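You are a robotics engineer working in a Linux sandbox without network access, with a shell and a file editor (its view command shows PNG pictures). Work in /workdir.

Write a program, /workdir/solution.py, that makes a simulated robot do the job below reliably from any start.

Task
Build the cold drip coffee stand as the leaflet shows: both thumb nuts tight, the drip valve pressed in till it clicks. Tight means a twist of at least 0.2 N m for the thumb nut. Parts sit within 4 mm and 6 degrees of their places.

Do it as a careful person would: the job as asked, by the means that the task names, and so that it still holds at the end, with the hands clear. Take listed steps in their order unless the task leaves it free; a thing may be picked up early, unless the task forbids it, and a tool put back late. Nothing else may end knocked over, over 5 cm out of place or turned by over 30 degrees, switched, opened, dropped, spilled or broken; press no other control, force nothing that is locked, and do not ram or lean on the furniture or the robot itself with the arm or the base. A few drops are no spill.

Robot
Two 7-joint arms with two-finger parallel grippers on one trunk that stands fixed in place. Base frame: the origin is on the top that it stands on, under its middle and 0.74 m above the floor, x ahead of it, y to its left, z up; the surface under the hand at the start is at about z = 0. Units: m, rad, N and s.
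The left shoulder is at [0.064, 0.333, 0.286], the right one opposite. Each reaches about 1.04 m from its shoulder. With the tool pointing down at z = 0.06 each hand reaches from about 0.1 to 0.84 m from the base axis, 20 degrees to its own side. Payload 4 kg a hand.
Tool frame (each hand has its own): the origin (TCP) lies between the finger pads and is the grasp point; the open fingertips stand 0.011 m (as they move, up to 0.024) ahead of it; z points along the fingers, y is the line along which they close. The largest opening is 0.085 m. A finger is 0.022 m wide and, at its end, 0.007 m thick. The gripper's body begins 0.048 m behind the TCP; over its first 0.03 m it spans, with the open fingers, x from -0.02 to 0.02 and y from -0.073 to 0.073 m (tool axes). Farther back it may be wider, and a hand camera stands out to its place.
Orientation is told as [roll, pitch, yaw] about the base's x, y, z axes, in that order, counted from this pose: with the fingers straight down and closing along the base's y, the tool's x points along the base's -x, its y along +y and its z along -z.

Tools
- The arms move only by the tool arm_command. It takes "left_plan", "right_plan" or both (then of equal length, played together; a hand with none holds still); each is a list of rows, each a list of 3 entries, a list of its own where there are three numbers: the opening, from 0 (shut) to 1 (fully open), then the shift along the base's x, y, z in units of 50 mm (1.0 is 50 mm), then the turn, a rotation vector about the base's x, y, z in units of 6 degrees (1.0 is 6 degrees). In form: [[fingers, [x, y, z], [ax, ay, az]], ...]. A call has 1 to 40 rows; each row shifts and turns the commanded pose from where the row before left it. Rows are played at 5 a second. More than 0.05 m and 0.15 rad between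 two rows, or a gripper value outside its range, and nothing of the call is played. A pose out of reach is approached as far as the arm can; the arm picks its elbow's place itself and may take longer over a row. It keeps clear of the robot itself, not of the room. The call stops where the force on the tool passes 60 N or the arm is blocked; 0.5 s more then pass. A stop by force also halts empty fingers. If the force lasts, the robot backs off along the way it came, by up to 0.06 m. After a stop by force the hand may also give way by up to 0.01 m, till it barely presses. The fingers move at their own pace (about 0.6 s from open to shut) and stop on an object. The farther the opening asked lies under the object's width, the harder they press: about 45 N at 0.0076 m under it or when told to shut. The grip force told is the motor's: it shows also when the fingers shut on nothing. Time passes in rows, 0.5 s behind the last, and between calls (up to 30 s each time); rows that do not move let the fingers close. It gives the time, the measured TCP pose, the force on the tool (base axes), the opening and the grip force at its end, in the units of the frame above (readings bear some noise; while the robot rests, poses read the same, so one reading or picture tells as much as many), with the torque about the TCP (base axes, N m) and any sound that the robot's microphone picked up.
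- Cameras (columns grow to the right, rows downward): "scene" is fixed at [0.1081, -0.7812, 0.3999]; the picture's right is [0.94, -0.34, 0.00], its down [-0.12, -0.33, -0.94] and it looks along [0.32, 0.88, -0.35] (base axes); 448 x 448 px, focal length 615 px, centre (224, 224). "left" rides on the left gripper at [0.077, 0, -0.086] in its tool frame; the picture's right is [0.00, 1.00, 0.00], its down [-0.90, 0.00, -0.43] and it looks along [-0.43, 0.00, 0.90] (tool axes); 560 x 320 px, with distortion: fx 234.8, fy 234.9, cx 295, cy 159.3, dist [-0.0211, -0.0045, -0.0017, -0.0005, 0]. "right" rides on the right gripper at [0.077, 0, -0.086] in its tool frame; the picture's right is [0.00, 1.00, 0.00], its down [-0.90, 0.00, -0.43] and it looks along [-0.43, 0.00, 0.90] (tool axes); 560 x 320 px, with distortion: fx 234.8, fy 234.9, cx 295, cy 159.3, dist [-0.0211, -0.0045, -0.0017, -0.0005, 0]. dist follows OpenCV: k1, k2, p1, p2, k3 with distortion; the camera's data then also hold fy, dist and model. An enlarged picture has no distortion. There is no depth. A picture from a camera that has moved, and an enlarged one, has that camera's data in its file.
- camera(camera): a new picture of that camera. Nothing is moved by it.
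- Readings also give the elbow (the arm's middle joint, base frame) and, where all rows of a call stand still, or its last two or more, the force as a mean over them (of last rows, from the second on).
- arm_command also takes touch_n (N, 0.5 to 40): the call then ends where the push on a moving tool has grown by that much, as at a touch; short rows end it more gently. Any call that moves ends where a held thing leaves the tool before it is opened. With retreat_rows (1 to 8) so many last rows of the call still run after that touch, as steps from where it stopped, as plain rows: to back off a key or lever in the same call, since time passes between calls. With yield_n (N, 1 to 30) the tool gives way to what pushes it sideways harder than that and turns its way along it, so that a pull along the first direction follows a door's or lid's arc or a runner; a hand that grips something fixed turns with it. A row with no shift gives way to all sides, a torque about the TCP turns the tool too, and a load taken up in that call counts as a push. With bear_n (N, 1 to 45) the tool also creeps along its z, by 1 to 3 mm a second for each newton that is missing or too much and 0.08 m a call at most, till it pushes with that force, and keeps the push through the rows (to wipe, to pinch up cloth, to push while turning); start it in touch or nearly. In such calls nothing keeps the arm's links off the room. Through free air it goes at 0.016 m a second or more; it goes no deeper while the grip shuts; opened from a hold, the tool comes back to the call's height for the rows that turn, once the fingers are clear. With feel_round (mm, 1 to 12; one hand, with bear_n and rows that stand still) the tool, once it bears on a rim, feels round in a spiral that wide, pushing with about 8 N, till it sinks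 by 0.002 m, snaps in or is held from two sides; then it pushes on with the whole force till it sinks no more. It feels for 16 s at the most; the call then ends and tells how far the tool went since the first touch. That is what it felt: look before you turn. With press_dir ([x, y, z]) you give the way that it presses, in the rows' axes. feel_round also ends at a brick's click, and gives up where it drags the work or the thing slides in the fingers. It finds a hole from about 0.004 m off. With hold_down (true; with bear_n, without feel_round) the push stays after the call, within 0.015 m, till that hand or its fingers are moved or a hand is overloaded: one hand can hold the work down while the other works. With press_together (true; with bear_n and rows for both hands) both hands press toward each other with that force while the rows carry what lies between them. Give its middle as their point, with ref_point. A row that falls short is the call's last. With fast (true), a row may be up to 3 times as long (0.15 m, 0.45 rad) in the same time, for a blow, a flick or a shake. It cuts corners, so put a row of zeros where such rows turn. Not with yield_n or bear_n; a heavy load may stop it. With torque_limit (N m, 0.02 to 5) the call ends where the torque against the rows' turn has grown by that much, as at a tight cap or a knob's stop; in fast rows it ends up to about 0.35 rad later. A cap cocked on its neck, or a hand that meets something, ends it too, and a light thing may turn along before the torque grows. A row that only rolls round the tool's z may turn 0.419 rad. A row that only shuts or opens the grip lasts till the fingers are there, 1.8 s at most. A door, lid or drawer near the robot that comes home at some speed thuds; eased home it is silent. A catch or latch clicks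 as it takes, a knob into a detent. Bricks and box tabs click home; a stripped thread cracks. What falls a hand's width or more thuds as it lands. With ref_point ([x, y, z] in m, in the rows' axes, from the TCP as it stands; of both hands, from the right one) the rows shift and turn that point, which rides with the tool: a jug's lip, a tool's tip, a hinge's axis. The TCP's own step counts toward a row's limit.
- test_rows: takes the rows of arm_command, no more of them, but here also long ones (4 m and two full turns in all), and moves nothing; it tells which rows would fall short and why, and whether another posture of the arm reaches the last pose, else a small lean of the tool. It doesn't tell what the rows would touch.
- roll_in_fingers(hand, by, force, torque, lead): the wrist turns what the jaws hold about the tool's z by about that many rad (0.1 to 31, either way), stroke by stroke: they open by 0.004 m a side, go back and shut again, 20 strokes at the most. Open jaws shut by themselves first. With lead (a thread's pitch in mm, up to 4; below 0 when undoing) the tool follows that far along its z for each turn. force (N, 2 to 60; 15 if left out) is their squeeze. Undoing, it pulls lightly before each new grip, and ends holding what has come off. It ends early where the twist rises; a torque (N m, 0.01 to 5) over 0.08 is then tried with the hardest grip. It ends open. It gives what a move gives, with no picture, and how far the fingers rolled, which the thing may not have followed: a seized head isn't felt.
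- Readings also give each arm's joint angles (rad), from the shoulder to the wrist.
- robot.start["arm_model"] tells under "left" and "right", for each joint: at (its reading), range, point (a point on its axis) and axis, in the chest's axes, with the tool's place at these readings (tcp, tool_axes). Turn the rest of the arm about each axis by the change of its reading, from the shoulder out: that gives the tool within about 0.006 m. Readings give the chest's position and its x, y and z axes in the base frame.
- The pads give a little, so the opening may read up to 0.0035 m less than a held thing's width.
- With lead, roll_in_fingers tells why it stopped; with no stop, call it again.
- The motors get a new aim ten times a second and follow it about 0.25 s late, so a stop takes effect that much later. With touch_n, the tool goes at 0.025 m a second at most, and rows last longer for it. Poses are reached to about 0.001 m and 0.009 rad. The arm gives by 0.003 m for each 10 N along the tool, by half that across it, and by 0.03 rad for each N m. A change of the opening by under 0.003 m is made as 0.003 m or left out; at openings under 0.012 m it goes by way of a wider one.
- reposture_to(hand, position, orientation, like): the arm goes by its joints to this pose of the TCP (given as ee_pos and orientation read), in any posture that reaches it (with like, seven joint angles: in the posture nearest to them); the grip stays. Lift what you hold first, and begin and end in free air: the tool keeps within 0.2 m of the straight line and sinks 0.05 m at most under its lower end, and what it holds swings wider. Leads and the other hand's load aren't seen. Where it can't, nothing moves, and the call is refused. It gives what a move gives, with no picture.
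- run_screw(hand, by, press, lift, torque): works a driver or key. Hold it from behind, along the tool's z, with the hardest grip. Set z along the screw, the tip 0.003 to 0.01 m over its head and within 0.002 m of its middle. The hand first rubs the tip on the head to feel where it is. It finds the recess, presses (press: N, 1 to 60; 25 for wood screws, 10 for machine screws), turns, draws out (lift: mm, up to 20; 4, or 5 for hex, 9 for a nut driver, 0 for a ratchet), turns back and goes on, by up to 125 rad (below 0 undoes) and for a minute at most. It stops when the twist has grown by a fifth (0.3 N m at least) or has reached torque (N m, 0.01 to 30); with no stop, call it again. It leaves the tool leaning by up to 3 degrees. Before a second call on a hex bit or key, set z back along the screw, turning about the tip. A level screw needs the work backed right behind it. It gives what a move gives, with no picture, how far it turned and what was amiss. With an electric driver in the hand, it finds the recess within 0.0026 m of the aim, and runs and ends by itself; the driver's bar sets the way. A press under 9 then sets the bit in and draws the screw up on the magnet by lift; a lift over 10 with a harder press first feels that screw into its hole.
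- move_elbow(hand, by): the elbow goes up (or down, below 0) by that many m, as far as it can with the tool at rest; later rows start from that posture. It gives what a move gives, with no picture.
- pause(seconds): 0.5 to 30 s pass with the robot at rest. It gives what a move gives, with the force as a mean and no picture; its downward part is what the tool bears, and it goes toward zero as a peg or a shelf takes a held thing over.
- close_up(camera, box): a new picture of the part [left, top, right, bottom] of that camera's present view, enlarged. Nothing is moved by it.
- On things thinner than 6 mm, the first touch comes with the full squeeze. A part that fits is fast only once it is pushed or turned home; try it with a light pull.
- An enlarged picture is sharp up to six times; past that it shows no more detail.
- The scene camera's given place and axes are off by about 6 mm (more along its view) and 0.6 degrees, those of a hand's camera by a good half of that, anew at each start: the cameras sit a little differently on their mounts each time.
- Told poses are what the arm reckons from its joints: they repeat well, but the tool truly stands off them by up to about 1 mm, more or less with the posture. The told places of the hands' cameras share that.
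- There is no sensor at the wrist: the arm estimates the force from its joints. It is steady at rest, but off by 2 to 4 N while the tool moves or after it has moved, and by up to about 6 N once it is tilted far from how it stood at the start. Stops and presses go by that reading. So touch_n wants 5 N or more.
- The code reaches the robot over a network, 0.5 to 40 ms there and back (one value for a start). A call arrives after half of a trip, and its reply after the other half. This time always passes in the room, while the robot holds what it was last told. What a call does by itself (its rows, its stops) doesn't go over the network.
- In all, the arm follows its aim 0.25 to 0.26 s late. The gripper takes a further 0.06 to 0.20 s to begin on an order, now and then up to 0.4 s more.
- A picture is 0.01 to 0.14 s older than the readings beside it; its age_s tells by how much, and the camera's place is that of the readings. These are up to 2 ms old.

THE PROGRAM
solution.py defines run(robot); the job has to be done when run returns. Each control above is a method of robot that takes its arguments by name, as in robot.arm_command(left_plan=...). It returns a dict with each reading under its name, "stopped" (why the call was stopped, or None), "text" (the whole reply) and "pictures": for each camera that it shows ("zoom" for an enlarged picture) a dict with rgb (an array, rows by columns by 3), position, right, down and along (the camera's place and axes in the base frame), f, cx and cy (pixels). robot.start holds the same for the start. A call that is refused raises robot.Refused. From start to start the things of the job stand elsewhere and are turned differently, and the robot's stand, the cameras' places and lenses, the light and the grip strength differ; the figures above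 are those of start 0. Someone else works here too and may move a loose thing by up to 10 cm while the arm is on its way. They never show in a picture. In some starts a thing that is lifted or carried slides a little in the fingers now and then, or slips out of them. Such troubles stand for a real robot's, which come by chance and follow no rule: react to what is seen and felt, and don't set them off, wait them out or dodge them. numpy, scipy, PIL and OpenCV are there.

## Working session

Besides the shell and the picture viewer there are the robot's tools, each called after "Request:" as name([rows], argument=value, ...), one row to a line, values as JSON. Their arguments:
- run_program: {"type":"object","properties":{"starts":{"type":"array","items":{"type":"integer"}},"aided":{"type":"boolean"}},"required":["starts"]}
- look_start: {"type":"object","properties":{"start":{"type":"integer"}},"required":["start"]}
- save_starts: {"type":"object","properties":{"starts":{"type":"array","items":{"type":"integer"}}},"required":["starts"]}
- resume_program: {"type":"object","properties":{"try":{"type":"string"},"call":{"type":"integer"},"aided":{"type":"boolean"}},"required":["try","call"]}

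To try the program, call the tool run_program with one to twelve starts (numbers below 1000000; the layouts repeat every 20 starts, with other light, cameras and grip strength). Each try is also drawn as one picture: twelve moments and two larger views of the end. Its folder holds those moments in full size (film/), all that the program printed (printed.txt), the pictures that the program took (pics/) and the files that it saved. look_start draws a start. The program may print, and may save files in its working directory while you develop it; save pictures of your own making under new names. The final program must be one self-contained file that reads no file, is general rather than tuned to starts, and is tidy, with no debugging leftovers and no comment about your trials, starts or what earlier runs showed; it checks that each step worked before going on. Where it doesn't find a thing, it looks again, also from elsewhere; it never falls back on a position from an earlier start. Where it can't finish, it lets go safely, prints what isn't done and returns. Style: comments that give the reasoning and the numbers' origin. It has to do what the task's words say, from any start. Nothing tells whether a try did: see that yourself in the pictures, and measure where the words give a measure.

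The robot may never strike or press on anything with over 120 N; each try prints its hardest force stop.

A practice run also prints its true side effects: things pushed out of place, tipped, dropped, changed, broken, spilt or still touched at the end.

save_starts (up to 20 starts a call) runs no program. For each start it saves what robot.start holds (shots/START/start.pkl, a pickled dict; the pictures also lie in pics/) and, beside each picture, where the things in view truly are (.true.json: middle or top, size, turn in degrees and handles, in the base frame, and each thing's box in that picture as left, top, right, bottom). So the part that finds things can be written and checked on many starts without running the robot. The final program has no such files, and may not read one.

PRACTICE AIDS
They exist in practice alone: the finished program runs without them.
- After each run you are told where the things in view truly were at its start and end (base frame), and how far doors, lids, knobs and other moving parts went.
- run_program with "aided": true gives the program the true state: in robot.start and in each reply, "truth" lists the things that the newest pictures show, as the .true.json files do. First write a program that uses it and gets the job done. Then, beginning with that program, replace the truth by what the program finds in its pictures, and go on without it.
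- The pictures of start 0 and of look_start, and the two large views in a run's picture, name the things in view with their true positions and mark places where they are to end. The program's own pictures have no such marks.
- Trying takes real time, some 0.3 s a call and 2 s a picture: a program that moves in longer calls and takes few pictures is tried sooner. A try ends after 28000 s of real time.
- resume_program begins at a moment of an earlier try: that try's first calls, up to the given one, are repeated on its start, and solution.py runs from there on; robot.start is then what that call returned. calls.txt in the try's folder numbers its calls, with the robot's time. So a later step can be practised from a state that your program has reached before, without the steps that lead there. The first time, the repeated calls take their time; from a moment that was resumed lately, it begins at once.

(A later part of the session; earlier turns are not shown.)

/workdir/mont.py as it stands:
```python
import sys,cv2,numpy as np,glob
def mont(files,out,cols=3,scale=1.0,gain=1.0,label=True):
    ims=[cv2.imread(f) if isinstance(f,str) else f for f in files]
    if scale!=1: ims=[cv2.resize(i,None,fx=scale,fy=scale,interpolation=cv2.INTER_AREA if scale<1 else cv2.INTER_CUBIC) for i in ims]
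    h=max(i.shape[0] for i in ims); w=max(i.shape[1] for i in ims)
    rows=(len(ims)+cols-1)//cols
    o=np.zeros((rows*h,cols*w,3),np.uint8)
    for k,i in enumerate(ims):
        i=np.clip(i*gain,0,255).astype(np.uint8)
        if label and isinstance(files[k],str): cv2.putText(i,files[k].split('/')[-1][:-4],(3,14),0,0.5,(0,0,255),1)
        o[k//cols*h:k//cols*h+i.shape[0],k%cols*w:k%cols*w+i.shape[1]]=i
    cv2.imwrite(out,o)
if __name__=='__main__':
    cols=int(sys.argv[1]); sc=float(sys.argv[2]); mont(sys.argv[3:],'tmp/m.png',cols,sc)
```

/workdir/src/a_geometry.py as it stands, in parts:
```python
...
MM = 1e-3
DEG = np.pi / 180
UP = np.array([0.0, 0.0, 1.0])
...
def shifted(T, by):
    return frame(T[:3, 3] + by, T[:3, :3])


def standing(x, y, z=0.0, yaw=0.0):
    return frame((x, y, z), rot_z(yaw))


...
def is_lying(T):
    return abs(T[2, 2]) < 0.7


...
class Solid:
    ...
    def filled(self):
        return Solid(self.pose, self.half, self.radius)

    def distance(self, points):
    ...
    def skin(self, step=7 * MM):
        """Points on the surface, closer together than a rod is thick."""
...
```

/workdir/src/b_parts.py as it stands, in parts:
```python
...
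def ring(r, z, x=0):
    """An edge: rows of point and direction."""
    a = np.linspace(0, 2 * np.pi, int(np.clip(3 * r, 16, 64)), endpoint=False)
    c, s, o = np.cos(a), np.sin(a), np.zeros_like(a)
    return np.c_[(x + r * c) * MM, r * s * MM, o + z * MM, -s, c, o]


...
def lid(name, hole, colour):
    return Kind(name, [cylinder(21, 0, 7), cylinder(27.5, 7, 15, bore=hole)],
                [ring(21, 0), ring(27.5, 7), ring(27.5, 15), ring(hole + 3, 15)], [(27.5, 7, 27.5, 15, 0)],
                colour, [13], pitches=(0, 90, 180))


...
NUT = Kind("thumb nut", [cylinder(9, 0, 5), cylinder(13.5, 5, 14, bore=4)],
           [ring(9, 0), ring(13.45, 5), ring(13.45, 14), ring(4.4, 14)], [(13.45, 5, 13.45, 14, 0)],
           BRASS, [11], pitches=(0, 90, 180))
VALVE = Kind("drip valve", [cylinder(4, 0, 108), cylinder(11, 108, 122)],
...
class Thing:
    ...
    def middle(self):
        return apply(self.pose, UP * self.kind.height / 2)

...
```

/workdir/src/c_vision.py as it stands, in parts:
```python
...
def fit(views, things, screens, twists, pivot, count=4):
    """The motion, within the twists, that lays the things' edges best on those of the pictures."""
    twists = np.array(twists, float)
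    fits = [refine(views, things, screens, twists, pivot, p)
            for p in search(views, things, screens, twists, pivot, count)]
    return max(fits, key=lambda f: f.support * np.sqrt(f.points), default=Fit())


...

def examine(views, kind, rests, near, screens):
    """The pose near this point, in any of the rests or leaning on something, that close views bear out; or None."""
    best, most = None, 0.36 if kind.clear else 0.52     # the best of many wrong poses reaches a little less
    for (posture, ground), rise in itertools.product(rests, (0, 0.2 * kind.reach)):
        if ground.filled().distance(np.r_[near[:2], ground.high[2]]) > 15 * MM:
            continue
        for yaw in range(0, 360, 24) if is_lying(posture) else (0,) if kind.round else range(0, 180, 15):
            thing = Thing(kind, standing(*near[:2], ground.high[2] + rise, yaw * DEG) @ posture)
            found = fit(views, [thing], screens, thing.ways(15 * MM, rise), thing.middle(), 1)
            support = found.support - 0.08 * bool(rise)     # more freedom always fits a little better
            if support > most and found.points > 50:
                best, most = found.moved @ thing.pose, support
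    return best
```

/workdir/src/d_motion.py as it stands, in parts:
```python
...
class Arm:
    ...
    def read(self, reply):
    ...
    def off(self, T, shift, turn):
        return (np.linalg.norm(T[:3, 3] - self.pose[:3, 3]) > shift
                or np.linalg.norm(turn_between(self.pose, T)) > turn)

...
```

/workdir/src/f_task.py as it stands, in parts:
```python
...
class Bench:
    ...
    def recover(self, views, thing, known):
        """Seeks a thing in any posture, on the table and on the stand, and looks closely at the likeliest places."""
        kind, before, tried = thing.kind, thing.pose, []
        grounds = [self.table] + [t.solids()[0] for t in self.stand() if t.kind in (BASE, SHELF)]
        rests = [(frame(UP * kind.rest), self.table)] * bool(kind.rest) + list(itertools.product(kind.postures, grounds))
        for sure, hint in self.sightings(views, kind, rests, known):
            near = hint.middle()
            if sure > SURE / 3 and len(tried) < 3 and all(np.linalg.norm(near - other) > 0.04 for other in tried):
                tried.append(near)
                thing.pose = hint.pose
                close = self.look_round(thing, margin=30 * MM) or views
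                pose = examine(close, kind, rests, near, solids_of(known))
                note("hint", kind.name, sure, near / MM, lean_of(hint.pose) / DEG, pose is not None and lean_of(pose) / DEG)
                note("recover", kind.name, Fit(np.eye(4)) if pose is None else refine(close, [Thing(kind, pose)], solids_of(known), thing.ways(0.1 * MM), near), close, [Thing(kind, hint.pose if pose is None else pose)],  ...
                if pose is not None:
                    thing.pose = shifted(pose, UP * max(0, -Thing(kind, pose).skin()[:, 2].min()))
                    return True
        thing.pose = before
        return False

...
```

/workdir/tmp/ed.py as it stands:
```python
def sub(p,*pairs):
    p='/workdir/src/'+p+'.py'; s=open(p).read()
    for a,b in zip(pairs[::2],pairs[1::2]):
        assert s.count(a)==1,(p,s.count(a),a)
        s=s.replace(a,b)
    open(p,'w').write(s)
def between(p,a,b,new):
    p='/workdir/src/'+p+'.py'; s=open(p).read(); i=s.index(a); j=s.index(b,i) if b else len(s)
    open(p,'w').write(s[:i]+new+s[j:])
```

```bash
cd /workdir; cat src/h_job.py
```

```text
# ----------------------------------------------------------------------------
# Picking up and setting down
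# ----------------------------------------------------------------------------

TOUCH = 7.0         # N: well over the 2 to 4 N by which the force reading wanders
CREEP = 0.0075      # m/s: a stop comes 0.25 s late, that is 2 mm or 6 N at this speed
# The hand is not quite where it is told, nor quite so turned.
ARM_ERROR = np.diag([0.8 * MM, 0.8 * MM, 0.4 * MM, 0.1 * DEG, 0.1 * DEG, 0.3 * DEG])


def level(moved, pivot):
    """What of a motion lies in the table's plane."""
    return motion(np.r_[(apply(moved, pivot) - pivot)[:2], 0, 0, 0, yaw_of(moved)], pivot)


class Handler(Planner):
    move = None         # the move that is under way

    def locate(self, arm, things, usual, utmost, view=None, pivot=None):
        """How the things stand off their believed pose in a close picture."""
        view = view or arm.camera.look(np.vstack([t.skin() for t in things]), 12 * MM)
        pivot = things[0].middle() if pivot is None else pivot
        found = track([view], things, self.screens(*things), usual, utmost, pivot)
        note("locate", things[0].kind.name, found, view, things, self.screens(*things), arm, pivot)
        return found

    @staticmethod
    def lower(arm, by, speed=0.025):
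        """Goes straight down; tells whether something was touched on the way."""
        before = arm.aim
        reply = arm.line(shifted(arm.aim, -UP * by), speed=speed, touch_n=TOUCH, still=1)
        if reply["stopped"]:
            arm.aim = shifted(before, UP * (arm.pose[2, 3] - before[2, 3]))
        note("lower", by / MM, bool(reply["stopped"]), (arm.pose[:3, 3] - before[:3, 3]) / MM, arm.force)
        return bool(reply["stopped"])

    def descend(self, arm, height, speed=0.025):
        """Lowers the tool to this height, or until it bears. Tells if it does.

        The force is only estimated, so a touch counts when a second try gets no further.
        """
        for _ in range(4):
            before = arm.pose[2, 3]
            if not self.lower(arm, before - height, speed):
                return False
            if before - arm.pose[2, 3] < 1.2 * MM:
                break
            speed = CREEP
        return True

    def sink(self, arm, height, speed=0.025):
        """As descend, for the held part's underside."""
        return self.descend(arm, height + arm.pose[2, 3] - arm.load.pose[2, 3], speed)

    @staticmethod
    def lift(arm, height):
        reply = arm.line(shifted(arm.aim, UP * max(0, height - arm.aim[2, 3])), speed=0.1, still=1)
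        if reply["stopped"]:
            raise Trouble(f"the {arm.name} arm was stopped as it rose: {reply['stopped']}")

    def in_hand(self, arm, view=None):
        """Corrects the held part's pose by a close picture.

        It may have slid down, as far as the pads reach on it, and swung between them. One picture
        hardly tells how far off a thing is, so each fit starts from the hold as it was taken,
        and only a clear change counts as a new hold.
        """
        part, none, y = arm.load, np.zeros(3), arm.pose[:3, 1]
        part.pose = arm.pose @ inverse(arm.hold.grip)
        overlap = part.skin()[:, 2].max() - apply(arm.pose, Outline(arm.width).fingers)[:, 2].min()
        ways = np.array([np.r_[UP * MM, none], np.r_[np.cross(y, UP) * MM, none], np.r_[y * MM, none], np.r_[none, y * DEG]])
        slide = np.clip(overlap / MM, 5, 28)
        for utmost in ((slide, 0.6, 0.4, 8), (slide, 9, 0.4, 15)):
            found = self.locate(arm, [part], ways * np.c_[[0.6, 0.5, 0.4, 0.25]], ways * np.c_[list(utmost)],
                                view, apply(arm.pose, (0, 0, 0.012)))
            if found.bears_out(part):
                change = np.linalg.norm(apply(found.moved, part.skin()) - part.skin(), axis=1).max()
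                part.pose = found.moved @ part.pose
                if change > 2.5 * MM:
                    note("SLID", part.kind.name, change / MM)
                    arm.hold = dataclasses.replace(arm.hold, grip=inverse(part.pose) @ arm.pose)
                return
            view = None
        arm.lose_load()

    def sight(self, arm, part, usual, utmost):
        """Corrects a resting part's pose, and tells by how much. More than 5 mm calls for a new plan."""
        found = self.locate(arm, [part], part.ways(usual), part.ways(utmost))
        if not found.bears_out(part) or np.linalg.norm(apply(found.moved, part.middle()) - part.middle()) > 5 * MM:
            raise Trouble(f"the {part.kind.name} is not where it was")
        part.pose = found.moved @ part.pose
        return found.moved

    def reach(self, move):
        """Brings the hand, by sight, to its hold on the part."""
        arm, part, stance = move.arm, move.part, move.pick
        self.move = move
        self.park(arm.other)
        self.travel(arm, stance.above, move.hold.opening)
        arm.settle(self.sight(arm, part, 1.5 * MM, 10 * MM) @ stance.above)
        if self.descend(arm, stance.pose[2, 3]):
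            if arm.pose[2, 3] > stance.pose[2, 3] + 2.5 * MM:
                raise Trouble(f"the fingers met something on their way to the {part.kind.name}")
            self.lift(arm, arm.aim[2, 3] + 2 * MM)      # off what the part rests on
        self.sight(arm, part, 0.7 * MM, 5 * MM)

    def pick(self, move):
        arm, hold, part = move.arm, move.hold, move.part
        self.reach(move)
        arm.grip(0.0)
        note("grip", arm.width / MM, arm.force)
        if abs(arm.width - hold.width) > 4 * MM:
            arm.grip(hold.opening)
            raise Trouble(f"the fingers did not shut on the {part.kind.name}")
        # The pads have drawn it to their middle, and square to them.
        y, (_, across, axis) = arm.pose[:3, 1], part.pose[:3, :3].T
        normal = unit(y - (y @ axis) * axis if part.kind.round else across * (y @ across))
        part.pose = motion(np.r_[0, 0, 0, np.cross(normal, y)], arm.pose[:3, 3]) @ part.pose
        part.pose = shifted(part.pose, y * (y @ (arm.pose[:3, 3] - part.pose[:3, 3])))
        arm.load, arm.hold = part, dataclasses.replace(hold, grip=inverse(part.pose) @ arm.pose)
        self.lift(arm, move.pick.above[2, 3])
        self.in_hand(arm)

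    def carry(self, move):
        """Takes the part to above its goal; the hand gives way by as much as the part has slid."""
        arm, self.move = move.arm, move
        self.park(arm.other)
        hangs = apply(inverse(arm.hold.grip) - inverse(move.hold.grip), arm.load.kind.skin) @ move.put.above[2, :3]
        self.travel(arm, shifted(move.put.above, -UP * min(0, hangs.min())))

    @staticmethod
    def bringing(arm, goal, height):
        """The tool's pose at which the held part is over the goal, as it is to rest there, but this high."""
        part = arm.load
        spin = yaw_of(inverse(goal) @ part.pose)
        if not part.kind.round:
            spin = np.pi * np.round(spin / np.pi)
        return shifted(goal, UP * (height - goal[2, 3])) @ frame(rot=rot_z(spin)) @ inverse(part.pose) @ arm.pose

    def let_go(self, move, goal):
        """Takes the push off, opens the hand and rises from the part."""
        arm = move.arm
        arm.load, move.part.pose = None, goal
        arm.line(shifted(arm.aim, UP * (arm.pose[2, 3] - arm.aim[2, 3])))
        arm.grip(move.hold.release)
        self.lift(arm, move.put.above[2, 3])

    def set_down(self, move):
        arm, part, goal = move.arm, move.part, move.goal
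        self.carry(move)
        self.in_hand(arm)
        arm.settle(self.bringing(arm, goal, part.pose[2, 3]))
        if not self.sink(arm, goal[2, 3] + 4 * MM):
            self.sink(arm, goal[2, 3] - 5 * MM, CREEP)
        self.in_hand(arm)
        if part.pose[2, 3] > goal[2, 3] + 5 * MM:
            raise Trouble(f"the {part.kind.name} does not come to rest on the table")
        self.let_go(move, goal)

    def withdraw(self):
        """After a trouble: takes the hand straight up, out of what it is at."""
        if not self.move:
            return
        arm, hold = self.move.arm, self.move.hold
        stance = min(self.move.pick, self.move.put, key=lambda s: np.linalg.norm((s.pose - arm.pose)[:2, 3]))
        if not arm.load and arm.opening == 0 and hold.width:
            arm.grip(0.0)
            if arm.width > hold.width / 2:
                stance = self.shed(self.move)
            arm.grip(hold.opening if stance is self.move.pick else hold.release)
        self.lift(arm, stance.above[2, 3])
        self.move = None

    def shed(self, move):
        """Sets down a part that has slipped and still hangs in the fingers, who knows how."""
        arm, part, stance = move.arm, move.part, move.pick
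        if np.linalg.norm((stance.pose - arm.pose)[:2, 3]) > 0.02:
            arm.load, arm.hold = part, dataclasses.replace(move.hold, width=arm.width, final=False)
            part.pose = arm.pose @ inverse(arm.hold.grip)
            aside = self.plan_aside(part)
            if not aside:
                raise Trouble(f"there is no room to set the {part.kind.name} down")
            # It hangs lower than it was held, by half its height at the most.
            part.pose = shifted(part.pose, -UP * part.kind.height / 2)
            self.lift(arm, arm.aim[2, 3] + part.kind.height / 2)
            self.travel(arm, shifted(aside.put.above, UP * part.kind.height / 2))
            arm.load, part.pose, stance = None, NOWHERE, aside.put
        self.descend(arm, stance.pose[2, 3])
        return stance


# ----------------------------------------------------------------------------
# Building the stand
# ----------------------------------------------------------------------------

ATTEMPTS = 8
PITCH = 1.25        # mm: the rods are M8
FIRM = 42.0         # N: more than any push fit needs, and under the 60 N at which the arm stops
# Where a part is tried, in mm from where the pictures have its place: ahead of the camera, which
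# they tell least well, and aside. It has 1 to 2 mm of play.
TRIES = [(0, 0), (0, 0), (1.5, 0), (-1.5, 0), (0, 1.2), (0, -1.2), (3, 0), (-3, 0)]


class Builder(Handler):
    doubt = False       # whether the stand has just been sought, for not showing from the hand's place

    def step_aside(self, arm, points):
        """Moves a little, if need be, so that the held part does not hide these points from the camera."""
        outline = Outline(arm.width, apply(inverse(arm.pose), arm.load.skin()))
        side = arm.pose[:3, 1]
        ahead = np.cross(side, UP)
        points = np.vstack([points + UP * 2 * MM, points + 5 * MM * ahead])
        options = []
        for x, y, z in itertools.product((0, 0.03, 0.06), (0, 0.055, -0.055), (0, 0.03)):
            shift = x * ahead + y * side + z * UP
            T = shifted(arm.aim, shift)
            if arm.slack(T) > 0.03 and arm.gap(T, outline, self.solids(arm.load)) > 12 * MM:
                hiding = Thing(arm.load.kind, shifted(arm.load.pose, shift)).solids()
                shown = arm.camera.foresee(T).shows(points, hiding).mean()
                options.append((shown - 2 * np.linalg.norm(shift), tuple(shift)))
        shift = np.array(max(options, default=(0, (0, 0, 0)))[1])
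        if shift.any():
            arm.line(shifted(arm.aim, shift), still=1)

    def find_stand(self, arm, step):
        """Checks that the stand is where it was, and corrects its pose by what shows of it."""
        tips = apply(self.base.pose, [(x * MM, 0, z * MM) for x in RODS for z in (LOWER, ROD_TOP)])
        points = np.vstack([tips, apply(self.goal(step), step.rims)])
        view, middle = arm.camera.look(points, 15 * MM), points.mean(0)
        found = self.locate(arm, self.stand(), ARM_ERROR, on_table(3 * MM, 1 * DEG), view, middle)
        self.doubt = not (found.bears_out(self.base) or self.doubt)
        if self.doubt:
            self.deck = self.top() + 12 * MM
            raise Trouble("the stand does not show where it was")
        if found.bears_out(self.base):
            self.move_stand(level(found.moved, middle))

    def find_mouth(self, arm, step, with_load=False):
        """Looks closely at where the part is to go in, and corrects that by it."""
        rims, host = apply(self.goal(step), step.rims), self.host(step)
        points = [rims + UP * 5 * MM, rims - UP * 22 * MM] + [arm.load.skin()] * with_load
        view, middle = arm.camera.look(np.vstack(points), 12 * MM), rims.mean(0)
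        if with_load:
            self.in_hand(arm, view)
        found = self.locate(arm, [host], ARM_ERROR, on_table(3 * MM), view, middle)
        if found.bears_out(host) and found.points >= 25:
            for thing in self.stand() if host is self.base else [host]:
                thing.pose = level(found.moved, middle) @ thing.pose

    def insert(self, arm, step):
        """Brings the held part down through the mouth. Where it bears too early, it is raised and tried again."""
        part, side = arm.load, arm.pose[:3, 1]
        # It may have slid by a few mm that do not show. On the mouth's rim it would be much higher.
        slack = min(0.6 * (step.mouth - step.bears), 6 * MM)
        for ahead, aside in TRIES:
            self.find_mouth(arm, step, with_load=True)
            goal = shifted(self.goal(step), (ahead * np.cross(UP, side) + aside * side) * MM)
            arm.settle(self.bringing(arm, goal, step.mouth + 4 * MM))
            note("shot", arm.camera.look(apply(self.goal(step), step.rims), 20 * MM), arm, self)
            inside = step.mouth - 6 * MM
            deep = inside > step.bears + 10 * MM
            if not (deep and (self.sink(arm, inside, CREEP) or self.sink(arm, step.bears + 4 * MM))):
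                self.sink(arm, step.bears - 6 * MM, CREEP)
            if abs(part.pose[2, 3] - step.bears) > 2 * MM:
                self.in_hand(arm)
            note("seat", (part.pose[2, 3] - step.bears) / MM, (part.pose[:2, 3] - goal[:2, 3]) / MM)
            if -3 * MM < part.pose[2, 3] - step.bears < slack:
                return
            note("RETRY", part.kind.name, (part.pose[2, 3] - step.bears) / MM)
            self.lift(arm, arm.pose[2, 3] + step.mouth + 15 * MM - part.pose[2, 3])
        arm.hold = dataclasses.replace(arm.hold, final=False)       # it is to be set down and taken anew
        raise Trouble(f"the {part.kind.name} does not go into its place")

    def put(self, move, step):
        arm, part = move.arm, move.part
        self.carry(move)
        self.in_hand(arm)
        self.find_stand(arm, step)
        height = max(part.pose[2, 3], self.top() + 0.02)
        self.lift(arm, arm.pose[2, 3] + height - part.pose[2, 3])
        if step.kind is not JUG:        # the recess is too far down to be seen better from aside
            self.step_aside(arm, apply(self.goal(step), step.rims))
            self.find_mouth(arm, step)
        arm.settle(self.bringing(arm, self.goal(step), height))
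        if height > step.mouth + 40 * MM and self.sink(arm, step.mouth + 20 * MM):
            raise Trouble(f"the {part.kind.name} met something on its way down")
        try:
            self.insert(arm, step)
        except Slip:
            # Once through the mouth, it can only come to rest in its place.
            if (arm.pose @ inverse(arm.hold.grip))[2, 3] > step.mouth - 2 * MM:
                raise
            note("SLIPPED IN", part.kind.name)
        self.let_go(move, self.goal(step))

    def inspect(self, step, part):
        """Looks from two sides, with the hand empty, whether the part is in its place."""
        before, part.pose = part.pose, self.goal(step)
        views, stand = self.look_round(part, *self.stand()), self.stand()
        found = track(views, stand, self.screens(*stand), ARM_ERROR, on_table(8 * MM, 3 * DEG), part.middle())
        note("inspect", "stand", found, views, stand, self.screens(*stand), None, part.middle())
        if found.bears_out(self.base):
            moved = level(found.moved, part.middle())
            self.move_stand(moved)
            part.pose = moved @ part.pose
            shifts = np.eye(6)[:3]
            found = track(views, [part], self.screens(part), shifts * MM, shifts * 8 * MM, part.middle())
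            note("inspect", part.kind.name, found, views, [part], self.screens(part), None, part.middle())
            if found.bears_out(part):
                part.pose = found.moved @ part.pose
                return
        part.pose = before
        raise Trouble(f"the {part.kind.name} does not show in its place")

    def place(self, step):
        """Gets a part to its place, by as many moves as that takes, and returns it."""
        for _ in range(ATTEMPTS):
            for part in self.loose:
                goal = self.goal(step)
                if (part.kind is step.kind and part not in [arm.load for arm in self.arms] and is_upright(part.pose)
                        and np.linalg.norm((part.pose - goal)[:3, 3]) < 3.5 * MM):
                    part.pose = shifted(goal, (part.pose - goal)[:3, 3] * [1, 1, 0])
                    self.loose.remove(part)
                    self.fitted.append(part)
                    return part
            move = self.next_move(step)
            note("STEP", move.part.kind.name, move.final, move.arm.name, np.round(np.arctan2(move.hold.grip[0, 2], -move.hold.grip[2, 2]) / DEG), move.merit)
            if not move.arm.load:
                self.pick(move)
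            if not move.final:
                self.set_down(move)
                continue
            try:
                self.put(move, step)
            except Slip as slip:
                print(f"Looking whether it has fallen into its place, since {slip}.")
                self.withdraw()
            self.move = None
            self.inspect(step, move.part)
        raise Trouble(f"the {step.kind.name} does not stay in its place")

    def tighten(self, step, nut):
        """Runs the nut down its rod, and tightens it."""
        move = self.plan_work(nut, HOLDS[NUT][:1])
        arm, along = move.arm, np.array([[0, 0, 1.0, 0, 0, 0]])

        def roll(by, torque):
            # The light squeeze slips at about 0.2 N m, so the nut cannot be overrun; the torque
            # is then reached slowly, with the hardest grip.
            reply = arm.read(self.robot.roll_in_fingers(hand=arm.name, by=by, force=15, torque=torque,
                                                        lead=PITCH * np.sign(by)))
            arm.aim, arm.opening = arm.pose, arm.width
            note("screw", by, torque, reply["stopped"], reply["fingers rolled"], reply["strokes"], arm.pose[:3, 3] / MM, arm.width / MM)
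            return "torque" in str(reply["stopped"])

        self.reach(move)
        for _ in range(ATTEMPTS):
            arm.grip(move.hold.release)
            arm.settle(move.hold.tool(nut.pose, yaw_of(arm.pose @ inverse(move.hold.grip)) - yaw_of(nut.pose)))
            tight = roll(min(16, 4 + 2 * np.pi * abs(nut.pose[2, 3] - step.place[2, 3]) / (PITCH * MM)), 0.3)
            found = self.locate(arm, [nut], np.vstack([on_table(0.3 * MM), along * 3 * MM]),
                                np.vstack([on_table(1 * MM), along * 7 * MM]))
            if not found.bears_out(nut):
                raise Trouble("the thumb nut does not show on its rod")
            nut.pose = found.moved @ nut.pose
            note("nut", (nut.pose[2, 3] - step.place[2, 3]) / MM)
            if tight and nut.pose[2, 3] < step.place[2, 3] + 1.5 * MM:
                # The twist is read to about 0.1 N m, hence twice the 0.2 N m that count as tight.
                roll(0.5, 0.4)
                self.withdraw()
                return
            if tight:
                note("BINDS")
                roll(-6.5, 0.4)     # it binds above the shelf: back by a turn, and anew
        raise Trouble("the thumb nut does not come tight")

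    def clicked(self):
        return any(word in sound for arm in self.arms for sound in arm.sounds for word in ("snap", "click"))

    def press(self, valve):
        """Pushes the valve down with shut fingers till it clicks. The arm gives, so that 2 mm add some 6 N."""
        if self.clicked():
            return
        move = self.plan_work(valve, PRESSES)
        arm = move.arm
        self.reach(move)
        start, rest = arm.aim, arm.force
        for depth in np.arange(4, 36, 2) * MM:
            reply = arm.line(shifted(start, -UP * depth), speed=CREEP, still=2)
            note("press", depth / MM, (arm.pose[:3, 3] - start[:3, 3]) / MM, arm.force - rest, arm.sounds)
            if self.clicked() or reply["stopped"] or np.linalg.norm(arm.force - rest) > FIRM:
                break
        self.withdraw()
        if not self.clicked():
            raise Trouble("the drip valve does not click")

    def persist(self, work, *args):
        """Does the work. After a trouble it takes the hand away, looks the table over and begins anew."""
        for attempt in range(ATTEMPTS):
            try:
                if attempt:
                    suspect = self.move and self.move.part
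                    self.withdraw()
                    if self.leaflet:
                        self.review(suspect)
                return work(*args)
            except Trouble as trouble:
                note("trouble", trouble)
                if attempt + 1 == ATTEMPTS:
                    raise
                if self.move and not isinstance(trouble, Slip):
                    self.snags[self.move.arm, self.move.hold] += 1
                print(f"Looking again, since {trouble}.")

    def do(self, step):
        self.snags.clear()
        for arm in self.arms:
            arm.sounds.clear()
        part = self.persist(self.place, step)
        if step.kind is NUT:
            self.persist(self.tighten, step, part)
        if step.kind is VALVE:
            self.persist(self.press, part)

    def leave(self):
        """Sets down what is still held, and takes both hands out of the way."""
        with contextlib.suppress(Trouble):
            self.withdraw()
        for arm in self.arms:
            with contextlib.suppress(Trouble):
                move = arm.load and self.plan_aside(arm.load)
                if move:
                    self.set_down(move)
        for arm in self.arms:
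            with contextlib.suppress(Trouble):
                self.park(arm)
```

```bash
cd /workdir; cat src/dev.py src/dev_drop.py; cat tmp/t_rec3.py; cat tmp/off.py; cat tmp/ed.py; ls runs | tail -40
```

```text
# ---- development only
import pickle, time, traceback, sys, os, glob
np.set_printoptions(precision=2, suppress=True, linewidth=200)
PROBE=None; LOG=[]; TL=[]; TRUTH={}; _n=[0]; CALLS=[0]
KINDS={k.name:k for k in (BASE,LEAFLET,*KIT)}
def _draw(view,things,screens,name):
    k=2
    im=cv2.resize(np.clip(view.rgb[...,::-1],0,255).astype(np.uint8),None,fx=k,fy=k,interpolation=cv2.INTER_CUBIC)
    m=Match(view,things,screens,0.6*MM)
    for p,c in zip(view.project(m.points),m.clear):
        cv2.circle(im,tuple(np.round(((p+0.5)*k-0.5)*16).astype(int)),20,(0,int(255*min(1,c*1.5)),int(255*(1-c))),-1,cv2.LINE_AA,4)
    cv2.imwrite(name,im,[cv2.IMWRITE_JPEG_QUALITY,88])
def _ps(ss): return [(s.pose,s.half,s.radius,s.bore) for s in ss]
def _pack(v): return dict(rgb=v.rgb.astype(np.uint8),f=v.f,cx=v.centre[0],cy=v.centre[1],pose=v.pose,robot=_ps(v.robot))
_f=[]
def say(*a):
    if not _f: _f.append(open('notes.txt','w'))
    print(*a,file=_f[0],flush=True)
def both(*a): say(*a); print(*a)
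def note(tag,*a):
    if tag in ('locate','inspect','recover'):
        name,f,views,things,screens=a[:5]; views=views if isinstance(views,list) else [views]
        P=things[0].pose if len(a)<7 or a[6] is None else frame(a[6]); Q=f.moved@P; d=(Q[:3,3]-P[:3,3])/MM; w=turn_between(P,Q)/DEG
        tool=None; arm=a[5] if len(a)>5 else None
        if arm:
            tool=arm.pose; h=np.arctan2(tool[1,1],tool[0,1])-np.pi/2; R=rot_z(h); d=d@R; w=w@R
        say(f'  #{_n[0]+1} {"held" if arm and arm.load is things[0] else tag} {name}{"+"*(len(things)>1)}: sup {f.support:.2f} n {f.points} shift {d} turn {w}',f'views {len(views)}'*(tag!='locate'))
        for view in views[:2]:
            _n[0]+=1
            _draw(view,[Thing(t.kind,f.moved@t.pose) for t in things],screens,f'v{_n[0]:03d}.jpg')
            LOG.append(dict(n=_n[0],tag=tag,view=_pack(view),things=[(t.kind.name,t.pose.copy()) for t in things],screens=_ps(screens),moved=f.moved,tool=tool,truth=dict(TRUTH)))
    elif tag=='edge':
        both('edge %.3f'%a[0]); pickle.dump([_pack(v) for v in a[1]],open('edge.pkl','wb'))
    elif tag=='shot':
        _n[0]+=1; view,arm,b=a; th=b.stand()+[arm.load]*bool(arm.load)
        _draw(view,th,[],f'v{_n[0]:03d}.jpg')
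        LOG.append(dict(n=_n[0],tag=tag,view=_pack(view),things=[(t.kind.name,t.pose.copy()) for t in th],tool=arm.pose,truth=dict(TRUTH)))
    elif tag=='short' and 'changed by as much' in str(a[1]): pass
    elif tag=='STATE':
        b,k=a; T=lambda t:(t.kind.name,t.pose)
        pickle.dump(dict(base=T(b.base),leaflet=T(b.leaflet),loose=[T(t) for t in b.loose],fitted=[T(t) for t in b.fitted],holders=_ps(b.holders),table=_ps([b.table]),edge=b.edge,
            arms=[(x.aim,x.opening,x.camera.error,x.camera.mount,x.camera.picture) for x in b.arms],calls=CALLS[0]),open(f'state{k}.pkl','wb'))
        say(f'== state {k} at call {CALLS[0]}')
    else: (both if tag[:4].isupper() and tag!='STEP' else say)((f'[{CALLS[0]}] ' if tag in ('STEP','trouble') else '  ')+tag,*[f'{x:.2f}' if isinstance(x,(float,np.floating)) else x for x in a])
class Counting:
    def __init__(s,r): s.r=r; s.Refused=r.Refused; s.start=r.start
    def __getattr__(s,n):
        def f(**k):
            CALLS[0]+=1; x=getattr(s.r,n)(**k)
            for key in x:
                if 'sound' in key or 'heard' in key or 'microphone' in key: say('   SOUND',key,x[key])
            if x.get('truth'): TRUTH['last']=x['truth']; TL.append((CALLS[0],x.get('clock'),x['truth']))
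            for ln in x['text'].split('\n'):
                if not ln.startswith(('left_','right_','chest ','clock','stops so far','hardest press','left joints','right joints','picture','truth')) and n!='close_up' and 'changed by as much' not in ln and ln.strip(): say('   TEXT',n,ln[:300]) if not ln.startswith(('fingers rolled','strokes')) else 0
            return x
        return f
def run(robot):
    robot=Counting(robot); first=0
    cfg=eval(open('/workdir/tmp/resume.txt').read() or 'None')
    if robot.start['clock']>0:
        folder,first=cfg
        st=pickle.load(open(f'/workdir/runs/{folder}/state{first}.pkl','rb')); CALLS[0]=st['calls']
        robot.start=dict(robot.start); robot.start['pictures']={h:a[4] for h,a in zip(HANDS,st['arms'])}
    b=Builder(robot)
    try:
        if robot.start['clock']>0:
            T=lambda t:Thing(KINDS[t[0]],t[1])
            b.base,b.leaflet,b.loose,b.fitted=T(st['base']),T(st['leaflet']),[T(t) for t in st['loose']],[T(t) for t in st['fitted']]
            b.holders=[Solid(*s) for s in st['holders']]; b.table=Solid(*st['table'][0]); b.place_wall(st['edge']); b.deck=DECK
            for x,a in zip(b.arms,st['arms']): x.aim,x.opening,x.camera.error,x.camera.mount=a[:4]
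        else:
            b.persist(b.survey)
            say('cal',[(a.camera.error[:3,3]/MM,turn_between(np.eye(4),a.camera.error)/MM) for a in b.arms],b.base.pose[:2,3]/MM,yaw_of(b.base.pose)/DEG)
        if PROBE: PROBE(b,robot)
        for k in range(first,len(STEPS)) if not PROBE else []:
            note('STATE',b,k)
            b.do(STEPS[k]); print(k,end=' ')
    except Exception as e:
        say(traceback.format_exc()); print('ENDED',repr(e))
    try: b.leave()
    except Exception as e: say(traceback.format_exc()); print('LEAVE',repr(e))
    pickle.dump(LOG,open('log.pkl','wb')); pickle.dump(TL,open('truths.pkl','wb'))

def _truth(part):
    names={'long sleeve':'long sleeve','short sleeve':'short sleeve','shelf':'stand shelf','jug':'coffee jug','filter':'steel filter'}
    t=[x for x in TRUTH.get('last') or [] if x['name']==names.get(part.kind.name,part.kind.name)]
    return [((np.array(x['centre'])/MM).round().tolist(),x['tilt']) for x in t]
def _drops(b,robot):
    rng=np.random.default_rng(int(abs(robot.start['left_ee_pos'][0]*1e4+robot.start['right_ee_pos'][1]*1e7+robot.start['pictures']['left']['rgb'].sum())))
    kinds=[LONG,SHORT,VALVE,TANK,CUP,JUG,FILTER,CUP_LID,TANK_LID,NUT,SHELF]
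    p=np.array([2,2,2,1.3,1.3,1.3,1.5,.7,.7,1.2,1]); _review=Bench.sweeps
    for n,k in enumerate(rng.choice(len(kinds),NDROPS,replace=False,p=p/p.sum())):
        part=[t for t in b.loose if t.kind is kinds[k]][0]; note('STATE',b,100+n)
        def drop():
            move=b.plan_aside(part) if part.kind is not VALVE else b.plan([part],[standing(0.35,0.03,0.2)],False)
            if not move: raise Trouble('no pick')
            b.pick(move); b.carry(move); arm=move.arm
            arm.line(shifted(arm.aim,UP*rng.uniform(0,0.1)*(part.kind is not VALVE)))
            a=rng.uniform(0,6.3); d=np.array([np.cos(a),np.sin(a),0])*0.02
            arm.load=None; part.pose=NOWHERE
            arm.play([motion(np.r_[d*i,arm.aim[:3,1]*0.04*i],arm.aim[:3,3])@arm.aim for i in (1,2,3)],FULL_OPEN,still=3); b.move=None
        def back():
            if part.pose is NOWHERE: b.review()
            for _ in range(4):
                c=part.middle()/MM; t=sorted(_truth(part),key=lambda x:np.linalg.norm(c-x[0]))[:1]
                both(' ',part.kind.name,c.round().tolist(),round(lean_of(part.pose)/DEG),'true',t)
                if is_upright(part.pose): return
                if part.kind is VALVE:
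                    move=b.plan_toward([part],[standing(0.35,0.03,0.235)],True); b.pick(move); b.carry(move); b.in_hand(move.arm)
                    both('  held',(part.middle()/MM).round(1).tolist(),round(lean_of(part.pose)/DEG,1),_truth(part))
                    b.set_down(b.plan_aside(part)); b.look_round(part); both('  laid',(part.middle()/MM).round().tolist(),_truth(part)); return
                move=b.plan_righting(part)
                if not move: raise Trouble('no righting')
                note("STEP", move.part.kind.name, move.final, move.arm.name, np.round(np.arctan2(move.hold.grip[0, 2], -move.hold.grip[2, 2]) / DEG), move.merit)
                b.pick(move); b.set_down(move); b.look_round(part)
        try: b.persist(drop); b.persist(back)
        except Trouble as e:
            both('FAILED',part.kind.name,e); b.leave(); b.loose.remove(part)
PROBE=_drops; NDROPS=3; ATTEMPTS=2
exec(open('/workdir/tmp/off.py').read())
names={'long sleeve':'long sleeve','short sleeve':'short sleeve','shelf':'stand shelf','jug':'coffee jug','filter':'steel filter'}
rng=np.random.default_rng(0)
for run in sys.argv[1:]:
    L=[l for l in load_log(run).values() if l['tag']=='recover']; b=load_state(run,100)
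    for l1,l2 in zip(L[::2],L[1::2]):
        th=logthings(l1,True)[0]; kind=th.kind; vs=[logview(l1),logview(l2)]; scr=[Solid(*s) for s in l1['screens']]
        t=min([x for x in l2['truth']['last']+l1['truth']['last'] if x['name']==names.get(kind.name,kind.name)],key=lambda x:np.linalg.norm(x['centre']-th.middle()))
        rests=[(frame(UP*kind.rest),b.table)]*bool(kind.rest)+list(itertools.product(kind.postures,[b.table,b.base.solids()[0]]))
        t0=time.time(); P=examine(vs,kind,rests,th.middle()+np.r_[rng.normal(0,4*MM,2),0],scr)
        txt='None' if P is None else f"{((Thing(kind,P).middle()-t['centre'])/MM).round(1)} {lean_of(P)/DEG:.0f} sup {refine(vs,[Thing(kind,P)],scr,th.ways(0.1*MM),th.middle()).support:.2f}"
        print(run[-2:],kind.name,t['tilt'],'->',txt,f'{time.time()-t0:.0f}s',flush=True)
import os,sys
sys.path.insert(0,'/workdir')
exec(open('/workdir/dv.py').read().replace("for n in ('a_geometry','b_parts','c_vision')","for n in [os.path.basename(f)[:-3] for f in sorted(glob.glob('/workdir/src/[a-h]_*.py'))]"))
def note(*a): pass
class R0: start=_st
def load_state(run,k):
    st=pickle.load(open(glob.glob(f'/workdir/runs/{run}*/state{k}.pkl')[0],'rb')); b=Builder(R0)
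    T=lambda t:Thing(KK[t[0]],t[1])
    b.base,b.leaflet,b.loose,b.fitted=T(st['base']),T(st['leaflet']),[T(t) for t in st['loose']],[T(t) for t in st['fitted']]
    b.holders=[Solid(*s) for s in st['holders']]; b.table=Solid(*st['table'][0]); b.place_wall(st.get('edge',0.8)); b.deck=DECK
    for x,a in zip(b.arms,st['arms']):
        x.aim,x.opening,x.camera.error,x.camera.mount=a[:4]; x.pose=x.aim; x.width=x.opening; x.angles=x.chain.angles(x.pose); x.elbow=x.chain.forward(x.angles)[1]
    return b
def run_views(run,first,last,b=None):
    """wide views of a run's pictures between two calls, with calibrated poses"""
    import json
    d=glob.glob(f'/workdir/runs/{run}*')[0]; out=[]
    for fn in sorted(glob.glob(d+'/pics/*_zoom.json')):
        n=int(os.path.basename(fn).split('_')[0])
        if first<=n<=last:
            p=json.load(open(fn)); p['rgb']=cv2.imread(fn[:-4]+'png')[...,::-1]; out.append((n,p))
    return out
def sub(p,*pairs):
    p='/workdir/src/'+p+'.py'; s=open(p).read()
    for a,b in zip(pairs[::2],pairs[1::2]):
        assert s.count(a)==1,(p,s.count(a),a)
        s=s.replace(a,b)
    open(p,'w').write(s)
def between(p,a,b,new):
    p='/workdir/src/'+p+'.py'; s=open(p).read(); i=s.index(a); j=s.index(b,i) if b else len(s)
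    open(p,'w').write(s[:i]+new+s[j:])
020_start24
021_start24
022_start24
023_start0
024_start0
025_start0
026_start0
027_start0
028_start0
029_start0
030_start40
030_start41
030_start42
030_start43
030_start44
030_start45
030_start46
030_start47
030_start48
030_start49
030_start50
030_start51
031_start52
031_start53
031_start54
031_start55
031_start56
031_start57
032_start58
032_start59
032_start60
032_start61
032_start62
032_start63
032_start64
032_start65
032_start66
032_start67
032_start68
032_start77
```

```bash
cd /workdir; cat dv.py | head -60; cp -r src bak/src_1245; ls runs/032_start64 | head -50; grep -n "recover\|hint" runs/032_start6[0-4]/notes.txt | head -40
```

```text
import glob,pickle,sys,time
exec(''.join(open(f'/workdir/src/{n}.py').read() for n in ('a_geometry','b_parts','c_vision')))
from mont import mont
np.set_printoptions(precision=3,suppress=True,linewidth=160)
KN={'stand base':BASE,'long sleeve':LONG,'short sleeve':SHORT,'stand shelf':SHELF,'coffee jug':JUG,'grounds cup':CUP,'water tank':TANK,'steel filter':FILTER,'cup lid':CUP_LID,'tank lid':TANK_LID,'thumb nut':NUT,'drip valve':VALVE}
def truth_things(tr):
    return [Thing(KN[t['name']],standing(*t['centre'][:2],t['foot_top_z'][0],t['yaw']*DEG)) for t in tr if t['name'] in KN]
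def load_run(s): return pickle.load(open(sorted(glob.glob(f'/workdir/runs/01?_start{s}/data.pkl')+glob.glob(f'/workdir/runs/009_start{s}/data.pkl'))[-1],'rb'))
def draw(view,things,screens=(),k=2,crop=True,within=1.0,gain=1.0):
    im=cv2.resize(np.clip(view.rgb[...,::-1]*gain,0,255).astype(np.uint8),None,fx=k,fy=k,interpolation=cv2.INTER_CUBIC)
    m=Match(view,things,screens,within*MM)
    uv=view.project(m.points)
    for p,q,c in zip(uv,m.found,m.clear):
        cv2.circle(im,tuple(np.round(((p+0.5)*k-0.5)*16).astype(int)),12,(0,int(255*min(1,c*1.5)),int(255*(1-c))),-1,cv2.LINE_AA,4)
    if crop and len(uv):
        a=np.maximum(((uv.min(0)-12)*k).astype(int),0); b=((uv.max(0)+12)*k).astype(int)
        im=im[a[1]:b[1],a[0]:b[0]]
    return np.ascontiguousarray(im)
def views_of(d,hand,tags):
    xs=[x for x in d['data'] if x['hand']==hand]
    mounts=[inverse(x['pose'])@camera_frame(x['pic']) for x in xs]
    M=frame([0.077,0,-0.086],Rotation.from_matrix([m[:3,:3] for m in mounts]).mean().as_matrix())
    out=[]
    for x in xs:
        if x['tag'] in tags:
            pic=dict(x['pic'])
            if 'dist' in pic:
                K=np.array([[pic['f'],0,pic['cx']],[0,pic['f'],pic['cy']],[0,0,1]])
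                pic['rgb']=cv2.undistort(pic['rgb'],K,np.array(pic['dist']))
            tool=frame(x['pose'][:3,3],camera_frame(pic)[:3,:3]@M[:3,:3].T)
            out.append(View(pic,tool@M,robot_solids(hand,tool,x['angles']))); out[-1].tag=x['tag']; out[-1].name=hand
    return out,M
def plot(sets,lims,size=700,labels=None):
    im=np.full((size,size,3),255,np.uint8)
    def px(p): return ((p[:,0]-lims[0])/(lims[1]-lims[0])*size).astype(int),(size-(p[:,1]-lims[2])/(lims[3]-lims[2])*size).astype(int)
    for t in np.arange(-4,4,0.5):
        x,y=px(np.array([[t,t]])); cv2.line(im,(x[0],0),(x[0],size),(220,220,220)); cv2.line(im,(0,y[0]),(size,y[0]),(220,220,220))
        cv2.putText(im,str(t),(x[0],size-3),0,0.4,(0,0,0)); cv2.putText(im,str(t),(2,y[0]),0,0.4,(0,0,0))
    for p,c in sets:
        for x,y in zip(*px(p)): cv2.circle(im,(int(x),int(y)),2,c,-1)
    return im

_st=pickle.load(open('/workdir/shots/0/start.pkl','rb'))
CH={h:Chain(_st,h) for h in HANDS}
def robot_solids(hand,tool,angles,width=0.085):
    front=[s.moved(tool) for s in finger_solids(width)+[s for s in hand_solids(width) if s.high[2]>-0.07]]
    c=CH[hand]; el=c.forward(angles)[1]; wr=tool[:3,3]-c.hand*tool[:3,2]
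    return front+[bar(c.shoulder/MM,el/MM,radius=55),bar(el/MM,wr/MM,radius=50),cylinder(52,0,335,60,330),cylinder(52,0,335,60,-330),cylinder(50,0,135)]
def calibrate(views,base,screens):
    ms=[]
    for v in views:
        f=fit([v],[base],screens,np.vstack([on_table(8*MM,2*DEG),[0,0,5*MM,0,0,0]]),base.pose[:3,3])
        ms.append(Match(v,[Thing(base.kind,f.moved@base.pose)],screens,0.8*MM))
        ms[-1].points=apply(inverse(f.moved),ms[-1].points)
    n=len(views); c=base.pose[:3,3]
    def res(p):
        E=motion(p[:6],np.zeros(3)); B=motion(np.array([p[6],p[7],0,0,0,p[8]]),c)
        return np.concatenate([m.residuals(motion(np.r_[p[9+3*i:12+3*i],0,0,0],c)@B,m.view.pose@E) for i,m in enumerate(ms)])
    p,err=solve(res,np.concatenate([m.share for m in ms]),np.r_[[3*MM]*3,[0.35*DEG]*3,10*MM,10*MM,3*DEG,[0.15*MM]*(3*n)],8)
    return p,err,ms,res(p)
calls.txt
edge.pkl
film
film.png
log.pkl
notes.txt
pics
printed.txt
solution.py
state100.pkl
state101.pkl
truths.pkl
v001.jpg
v002.jpg
v003.jpg
v004.jpg
v005.jpg
v006.jpg
v007.jpg
v008.jpg
v009.jpg
v010.jpg
v011.jpg
v012.jpg
runs/032_start60/notes.txt:141:  #4 recover grounds cup: sup 0.66 n 346 shift [ 1.1  -2.06 -0.68] turn [0.04 0.15 0.  ] views 2
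runs/032_start60/notes.txt:266:  #19 recover thumb nut: sup 0.67 n 180 shift [-4.11 -0.65  4.46] turn [  2.59 -23.53   1.05] views 2
runs/032_start60/notes.txt:371:  #24 recover shelf: sup 0.71 n 528 shift [0.04 0.84 2.34] turn [-1.46  0.51  0.24] views 2
runs/032_start61/notes.txt:136:  #4 recover filter: sup 0.73 n 304 shift [-0.08  0.48  0.  ] turn [0. 0. 0.] views 2
runs/032_start61/notes.txt:191:  #8 recover grounds cup: sup 0.61 n 425 shift [-0.63  0.79  0.  ] turn [0. 0. 0.] views 2
runs/032_start61/notes.txt:259:  #15 recover short sleeve: sup 0.78 n 200 shift [-0.56  1.14 -0.03] turn [ 0.01 -0.    0.19] views 2
runs/032_start62/notes.txt:121:  #4 recover long sleeve: sup 0.77 n 248 shift [-1.58  0.55  0.  ] turn [0. 0. 0.] views 2
runs/032_start62/notes.txt:181:  #9 recover filter: sup 0.64 n 276 shift [-1.06  0.36  0.  ] turn [0. 0. 0.] views 2
runs/032_start62/notes.txt:247:  #14 recover short sleeve: sup 0.79 n 200 shift [-1.85 -0.1   0.  ] turn [0. 0. 0.] views 2
runs/032_start63/notes.txt:142:  #4 recover cup lid: sup 0.72 n 331 shift [0.22 0.55 2.42] turn [-3.65  5.66 -0.03] views 2
runs/032_start63/notes.txt:218:  #12 recover cup lid: sup 0.82 n 272 shift [-0.12  0.5   0.  ] turn [0. 0. 0.] views 2
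runs/032_start63/notes.txt:279:  #17 recover short sleeve: sup 0.79 n 200 shift [ 0.4   0.61 -0.02] turn [-0.26 -0.11  0.73] views 2
runs/032_start63/notes.txt:365:  #27 recover filter: sup 0.30 n 201 shift [-1.2  -0.58 -0.22] turn [0.18 0.02 1.23] views 2
runs/032_start64/notes.txt:125:  #3 recover jug: sup 0.55 n 744 shift [0.43 0.24 0.  ] turn [0. 0. 0.] views 2
runs/032_start64/notes.txt:410:  #11 recover drip valve: sup 0.75 n 236 shift [-0.31  0.46  2.84] turn [0.48 0.41 0.09] views 2
```

```bash
cd /workdir; cat > tmp/e1.py <<'EOF'
exec(open('/workdir/tmp/ed.py').read())
sub('b_parts',
'''                [ring(21, 0), ring(27.5, 7), ring(27.5, 15), ring(hole + 3, 15)], [(27.5, 7, 27.5, 15, 0)],
''','''                [ring(hole, 0), ring(21, 0), ring(27.5, 7), ring(27.5, 15), ring(hole + 3, 15)], [(27.5, 7, 27.5, 15, 0)],
''',
'''           [ring(9, 0), ring(13.45, 5), ring(13.45, 14), ring(4.4, 14)], [(13.45, 5, 13.45, 14, 0)],
''','''           [ring(4.4, 0), ring(9, 0), ring(13.45, 5), ring(13.45, 14), ring(4.4, 14)], [(13.45, 5, 13.45, 14, 0)],
''')
between('c_vision','def examine(',None,'''def examine(views, kind, rests, near, screens):
    """The pose near this point, in any of the rests or leaning on something, that close views bear out; or None."""
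    options = []
    for (posture, ground), rise in itertools.product(rests, (0, 0.2 * kind.reach)):
        if ground.filled().distance(np.r_[near[:2], ground.high[2]]) > 15 * MM:
            continue
        for yaw in range(0, 360, 24) if is_lying(posture) else (0,) if kind.round else range(0, 180, 15):
            thing = Thing(kind, standing(*near[:2], ground.high[2] + rise, yaw * DEG) @ posture)
            # Heights are seen to about 2 mm, so even a thing that rests flat may seem that much off.
            ways = thing.ways(15 * MM, rise) if rise else np.vstack([thing.ways(15 * MM), np.eye(6)[2] * 1.5 * MM])
            found = fit(views, [thing], screens, ways, thing.middle(), 2)
            pose = found.moved @ thing.pose
            sunk = ground.high[2] - Thing(kind, pose).skin()[:, 2].min()
            support = found.support - 0.08 * bool(rise)         # more freedom always fits a little better
            # The best of many wrong poses stays a little under these.
            if support > (0.36 if kind.clear else 0.52) and found.points > 50 and sunk < 4 * MM:
                pose[2, 3] = pose[2, 3] + max(sunk, 0) if rise else thing.pose[2, 3]
                options.append((support * found.points ** 0.25, pose))
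    return max(options, key=lambda option: option[0], default=(0, None))[1]
''')
sub('f_task','''                    thing.pose = shifted(pose, UP * max(0, -Thing(kind, pose).skin()[:, 2].min()))
''','''                    thing.pose = pose
''')
EOF
python3 tmp/e1.py; python3 mont.py 4 0.5 runs/032_start60/v019.jpg runs/032_start60/v020.jpg runs/032_start63/v004.jpg runs/032_start63/v005.jpg; (python3 tmp/t_rec3.py 032_start58 032_start59 032_start60 032_start61 032_start62 032_start63 > tmp/r1.txt 2>&1 &  python3 tmp/t_rec3.py 032_start64 032_start65 032_start66 032_start67 032_start68 032_start77 > tmp/r2.txt 2>&1; wait); cat tmp/r1.txt tmp/r2.txt
```

```text
58 short sleeve 0 -> [-0.2  1.  -0.5] 0 sup 0.89 5s
58 grounds cup 90 -> [-0.4  0.  -0.6] 90 sup 0.60 7s
58 grounds cup 90 -> [ 0.4 -0.3 -0.6] 90 sup 0.74 7s
58 shelf 0 -> [ 1.1 -0.3  0. ] 0 sup 0.77 13s
59 short sleeve 0 -> [-0.5  0.6 -0.5] 0 sup 0.87 5s
59 short sleeve 90 -> [ 0.4 -0.   0.5] 90 sup 0.86 5s
59 long sleeve 0 -> [-0.3  0.4  0. ] 0 sup 0.86 6s
59 jug 90 -> [-0.3  0.   0. ] 90 sup 0.44 8s
60 grounds cup 180 -> [ 0.9 -0.9 -0.6] 180 sup 0.70 14s
60 thumb nut 180 -> [ 0.5 -1.9  0. ] 0 sup 0.55 6s
60 shelf 0 -> [ 0.3 -2.4  0. ] 0 sup 0.52 14s
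61 filter 0 -> [ 0.4  0.8 -0.5] 0 sup 0.73 6s
61 grounds cup 0 -> [0.3 0.2 0. ] 0 sup 0.61 7s
61 short sleeve 90 -> [-0.1 -0.4  0.5] 90 sup 0.77 6s
62 long sleeve 0 -> [-0.2  0.6  0. ] 0 sup 0.76 6s
62 filter 0 -> [ 0.7  0.7 -0.5] 0 sup 0.64 6s
62 short sleeve 0 -> [-0.7 -0.2 -0.5] 0 sup 0.79 5s
63 cup lid 180 -> [ 1.4  0.9 -0.5] 180 sup 0.64 8s
63 cup lid 0 -> [ 1.   0.7 -0.5] 0 sup 0.82 8s
63 short sleeve 90 -> [1.4 0.6 0.5] 90 sup 0.79 5s
63 filter 112 -> [ 0.1  1.  -0.5] 112 sup 0.77 13s
64 jug 0 -> [ 0.  -0.1  0. ] 0 sup 0.55 9s
64 drip valve 101 -> None 6s
65 thumb nut 0 -> [-0.1  0.1  0. ] 0 sup 0.81 6s
66 drip valve 86 -> [ 1.1 -0.8 -0.1] 86 sup 0.69 6s
66 short sleeve 0 -> [-0.2  0.6 -0.5] 0 sup 0.89 5s
66 long sleeve 90 -> [-0.3  0.5  0.5] 90 sup 0.86 6s
66 short sleeve 90 -> [-0.8  0.6  0.5] 90 sup 0.89 6s
67 long sleeve 0 -> [ 0.3 -0.5  0. ] 0 sup 0.83 6s
67 filter 0 -> [ 0.2 -0.9 -0.5] 0 sup 0.72 6s
67 filter 0 -> [ 0.4 -0.8 -0.5] 0 sup 0.70 6s
67 cup lid 0 -> [-0.7 -0.6 -0.5] 0 sup 0.55 8s
68 filter 0 -> [ 0.6 -1.  -0.5] 0 sup 0.60 6s
68 drip valve 74 -> [  0.6   3.4 -12.1] 86 sup 0.67 6s
68 grounds cup 0 -> [ 0.4 -1.5  0. ] 0 sup 0.67 7s
77 jug 90 -> [-0.4  0.2  0. ] 90 sup 0.35 9s
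77 jug 90 -> [-0.5  0.1  0. ] 90 sup 0.34 9s
77 filter 0 -> [-1.   0.7 -0.5] 0 sup 0.57 6s
77 thumb nut 0 -> [-0.8 -0.8  0. ] 0 sup 0.51 6s
```

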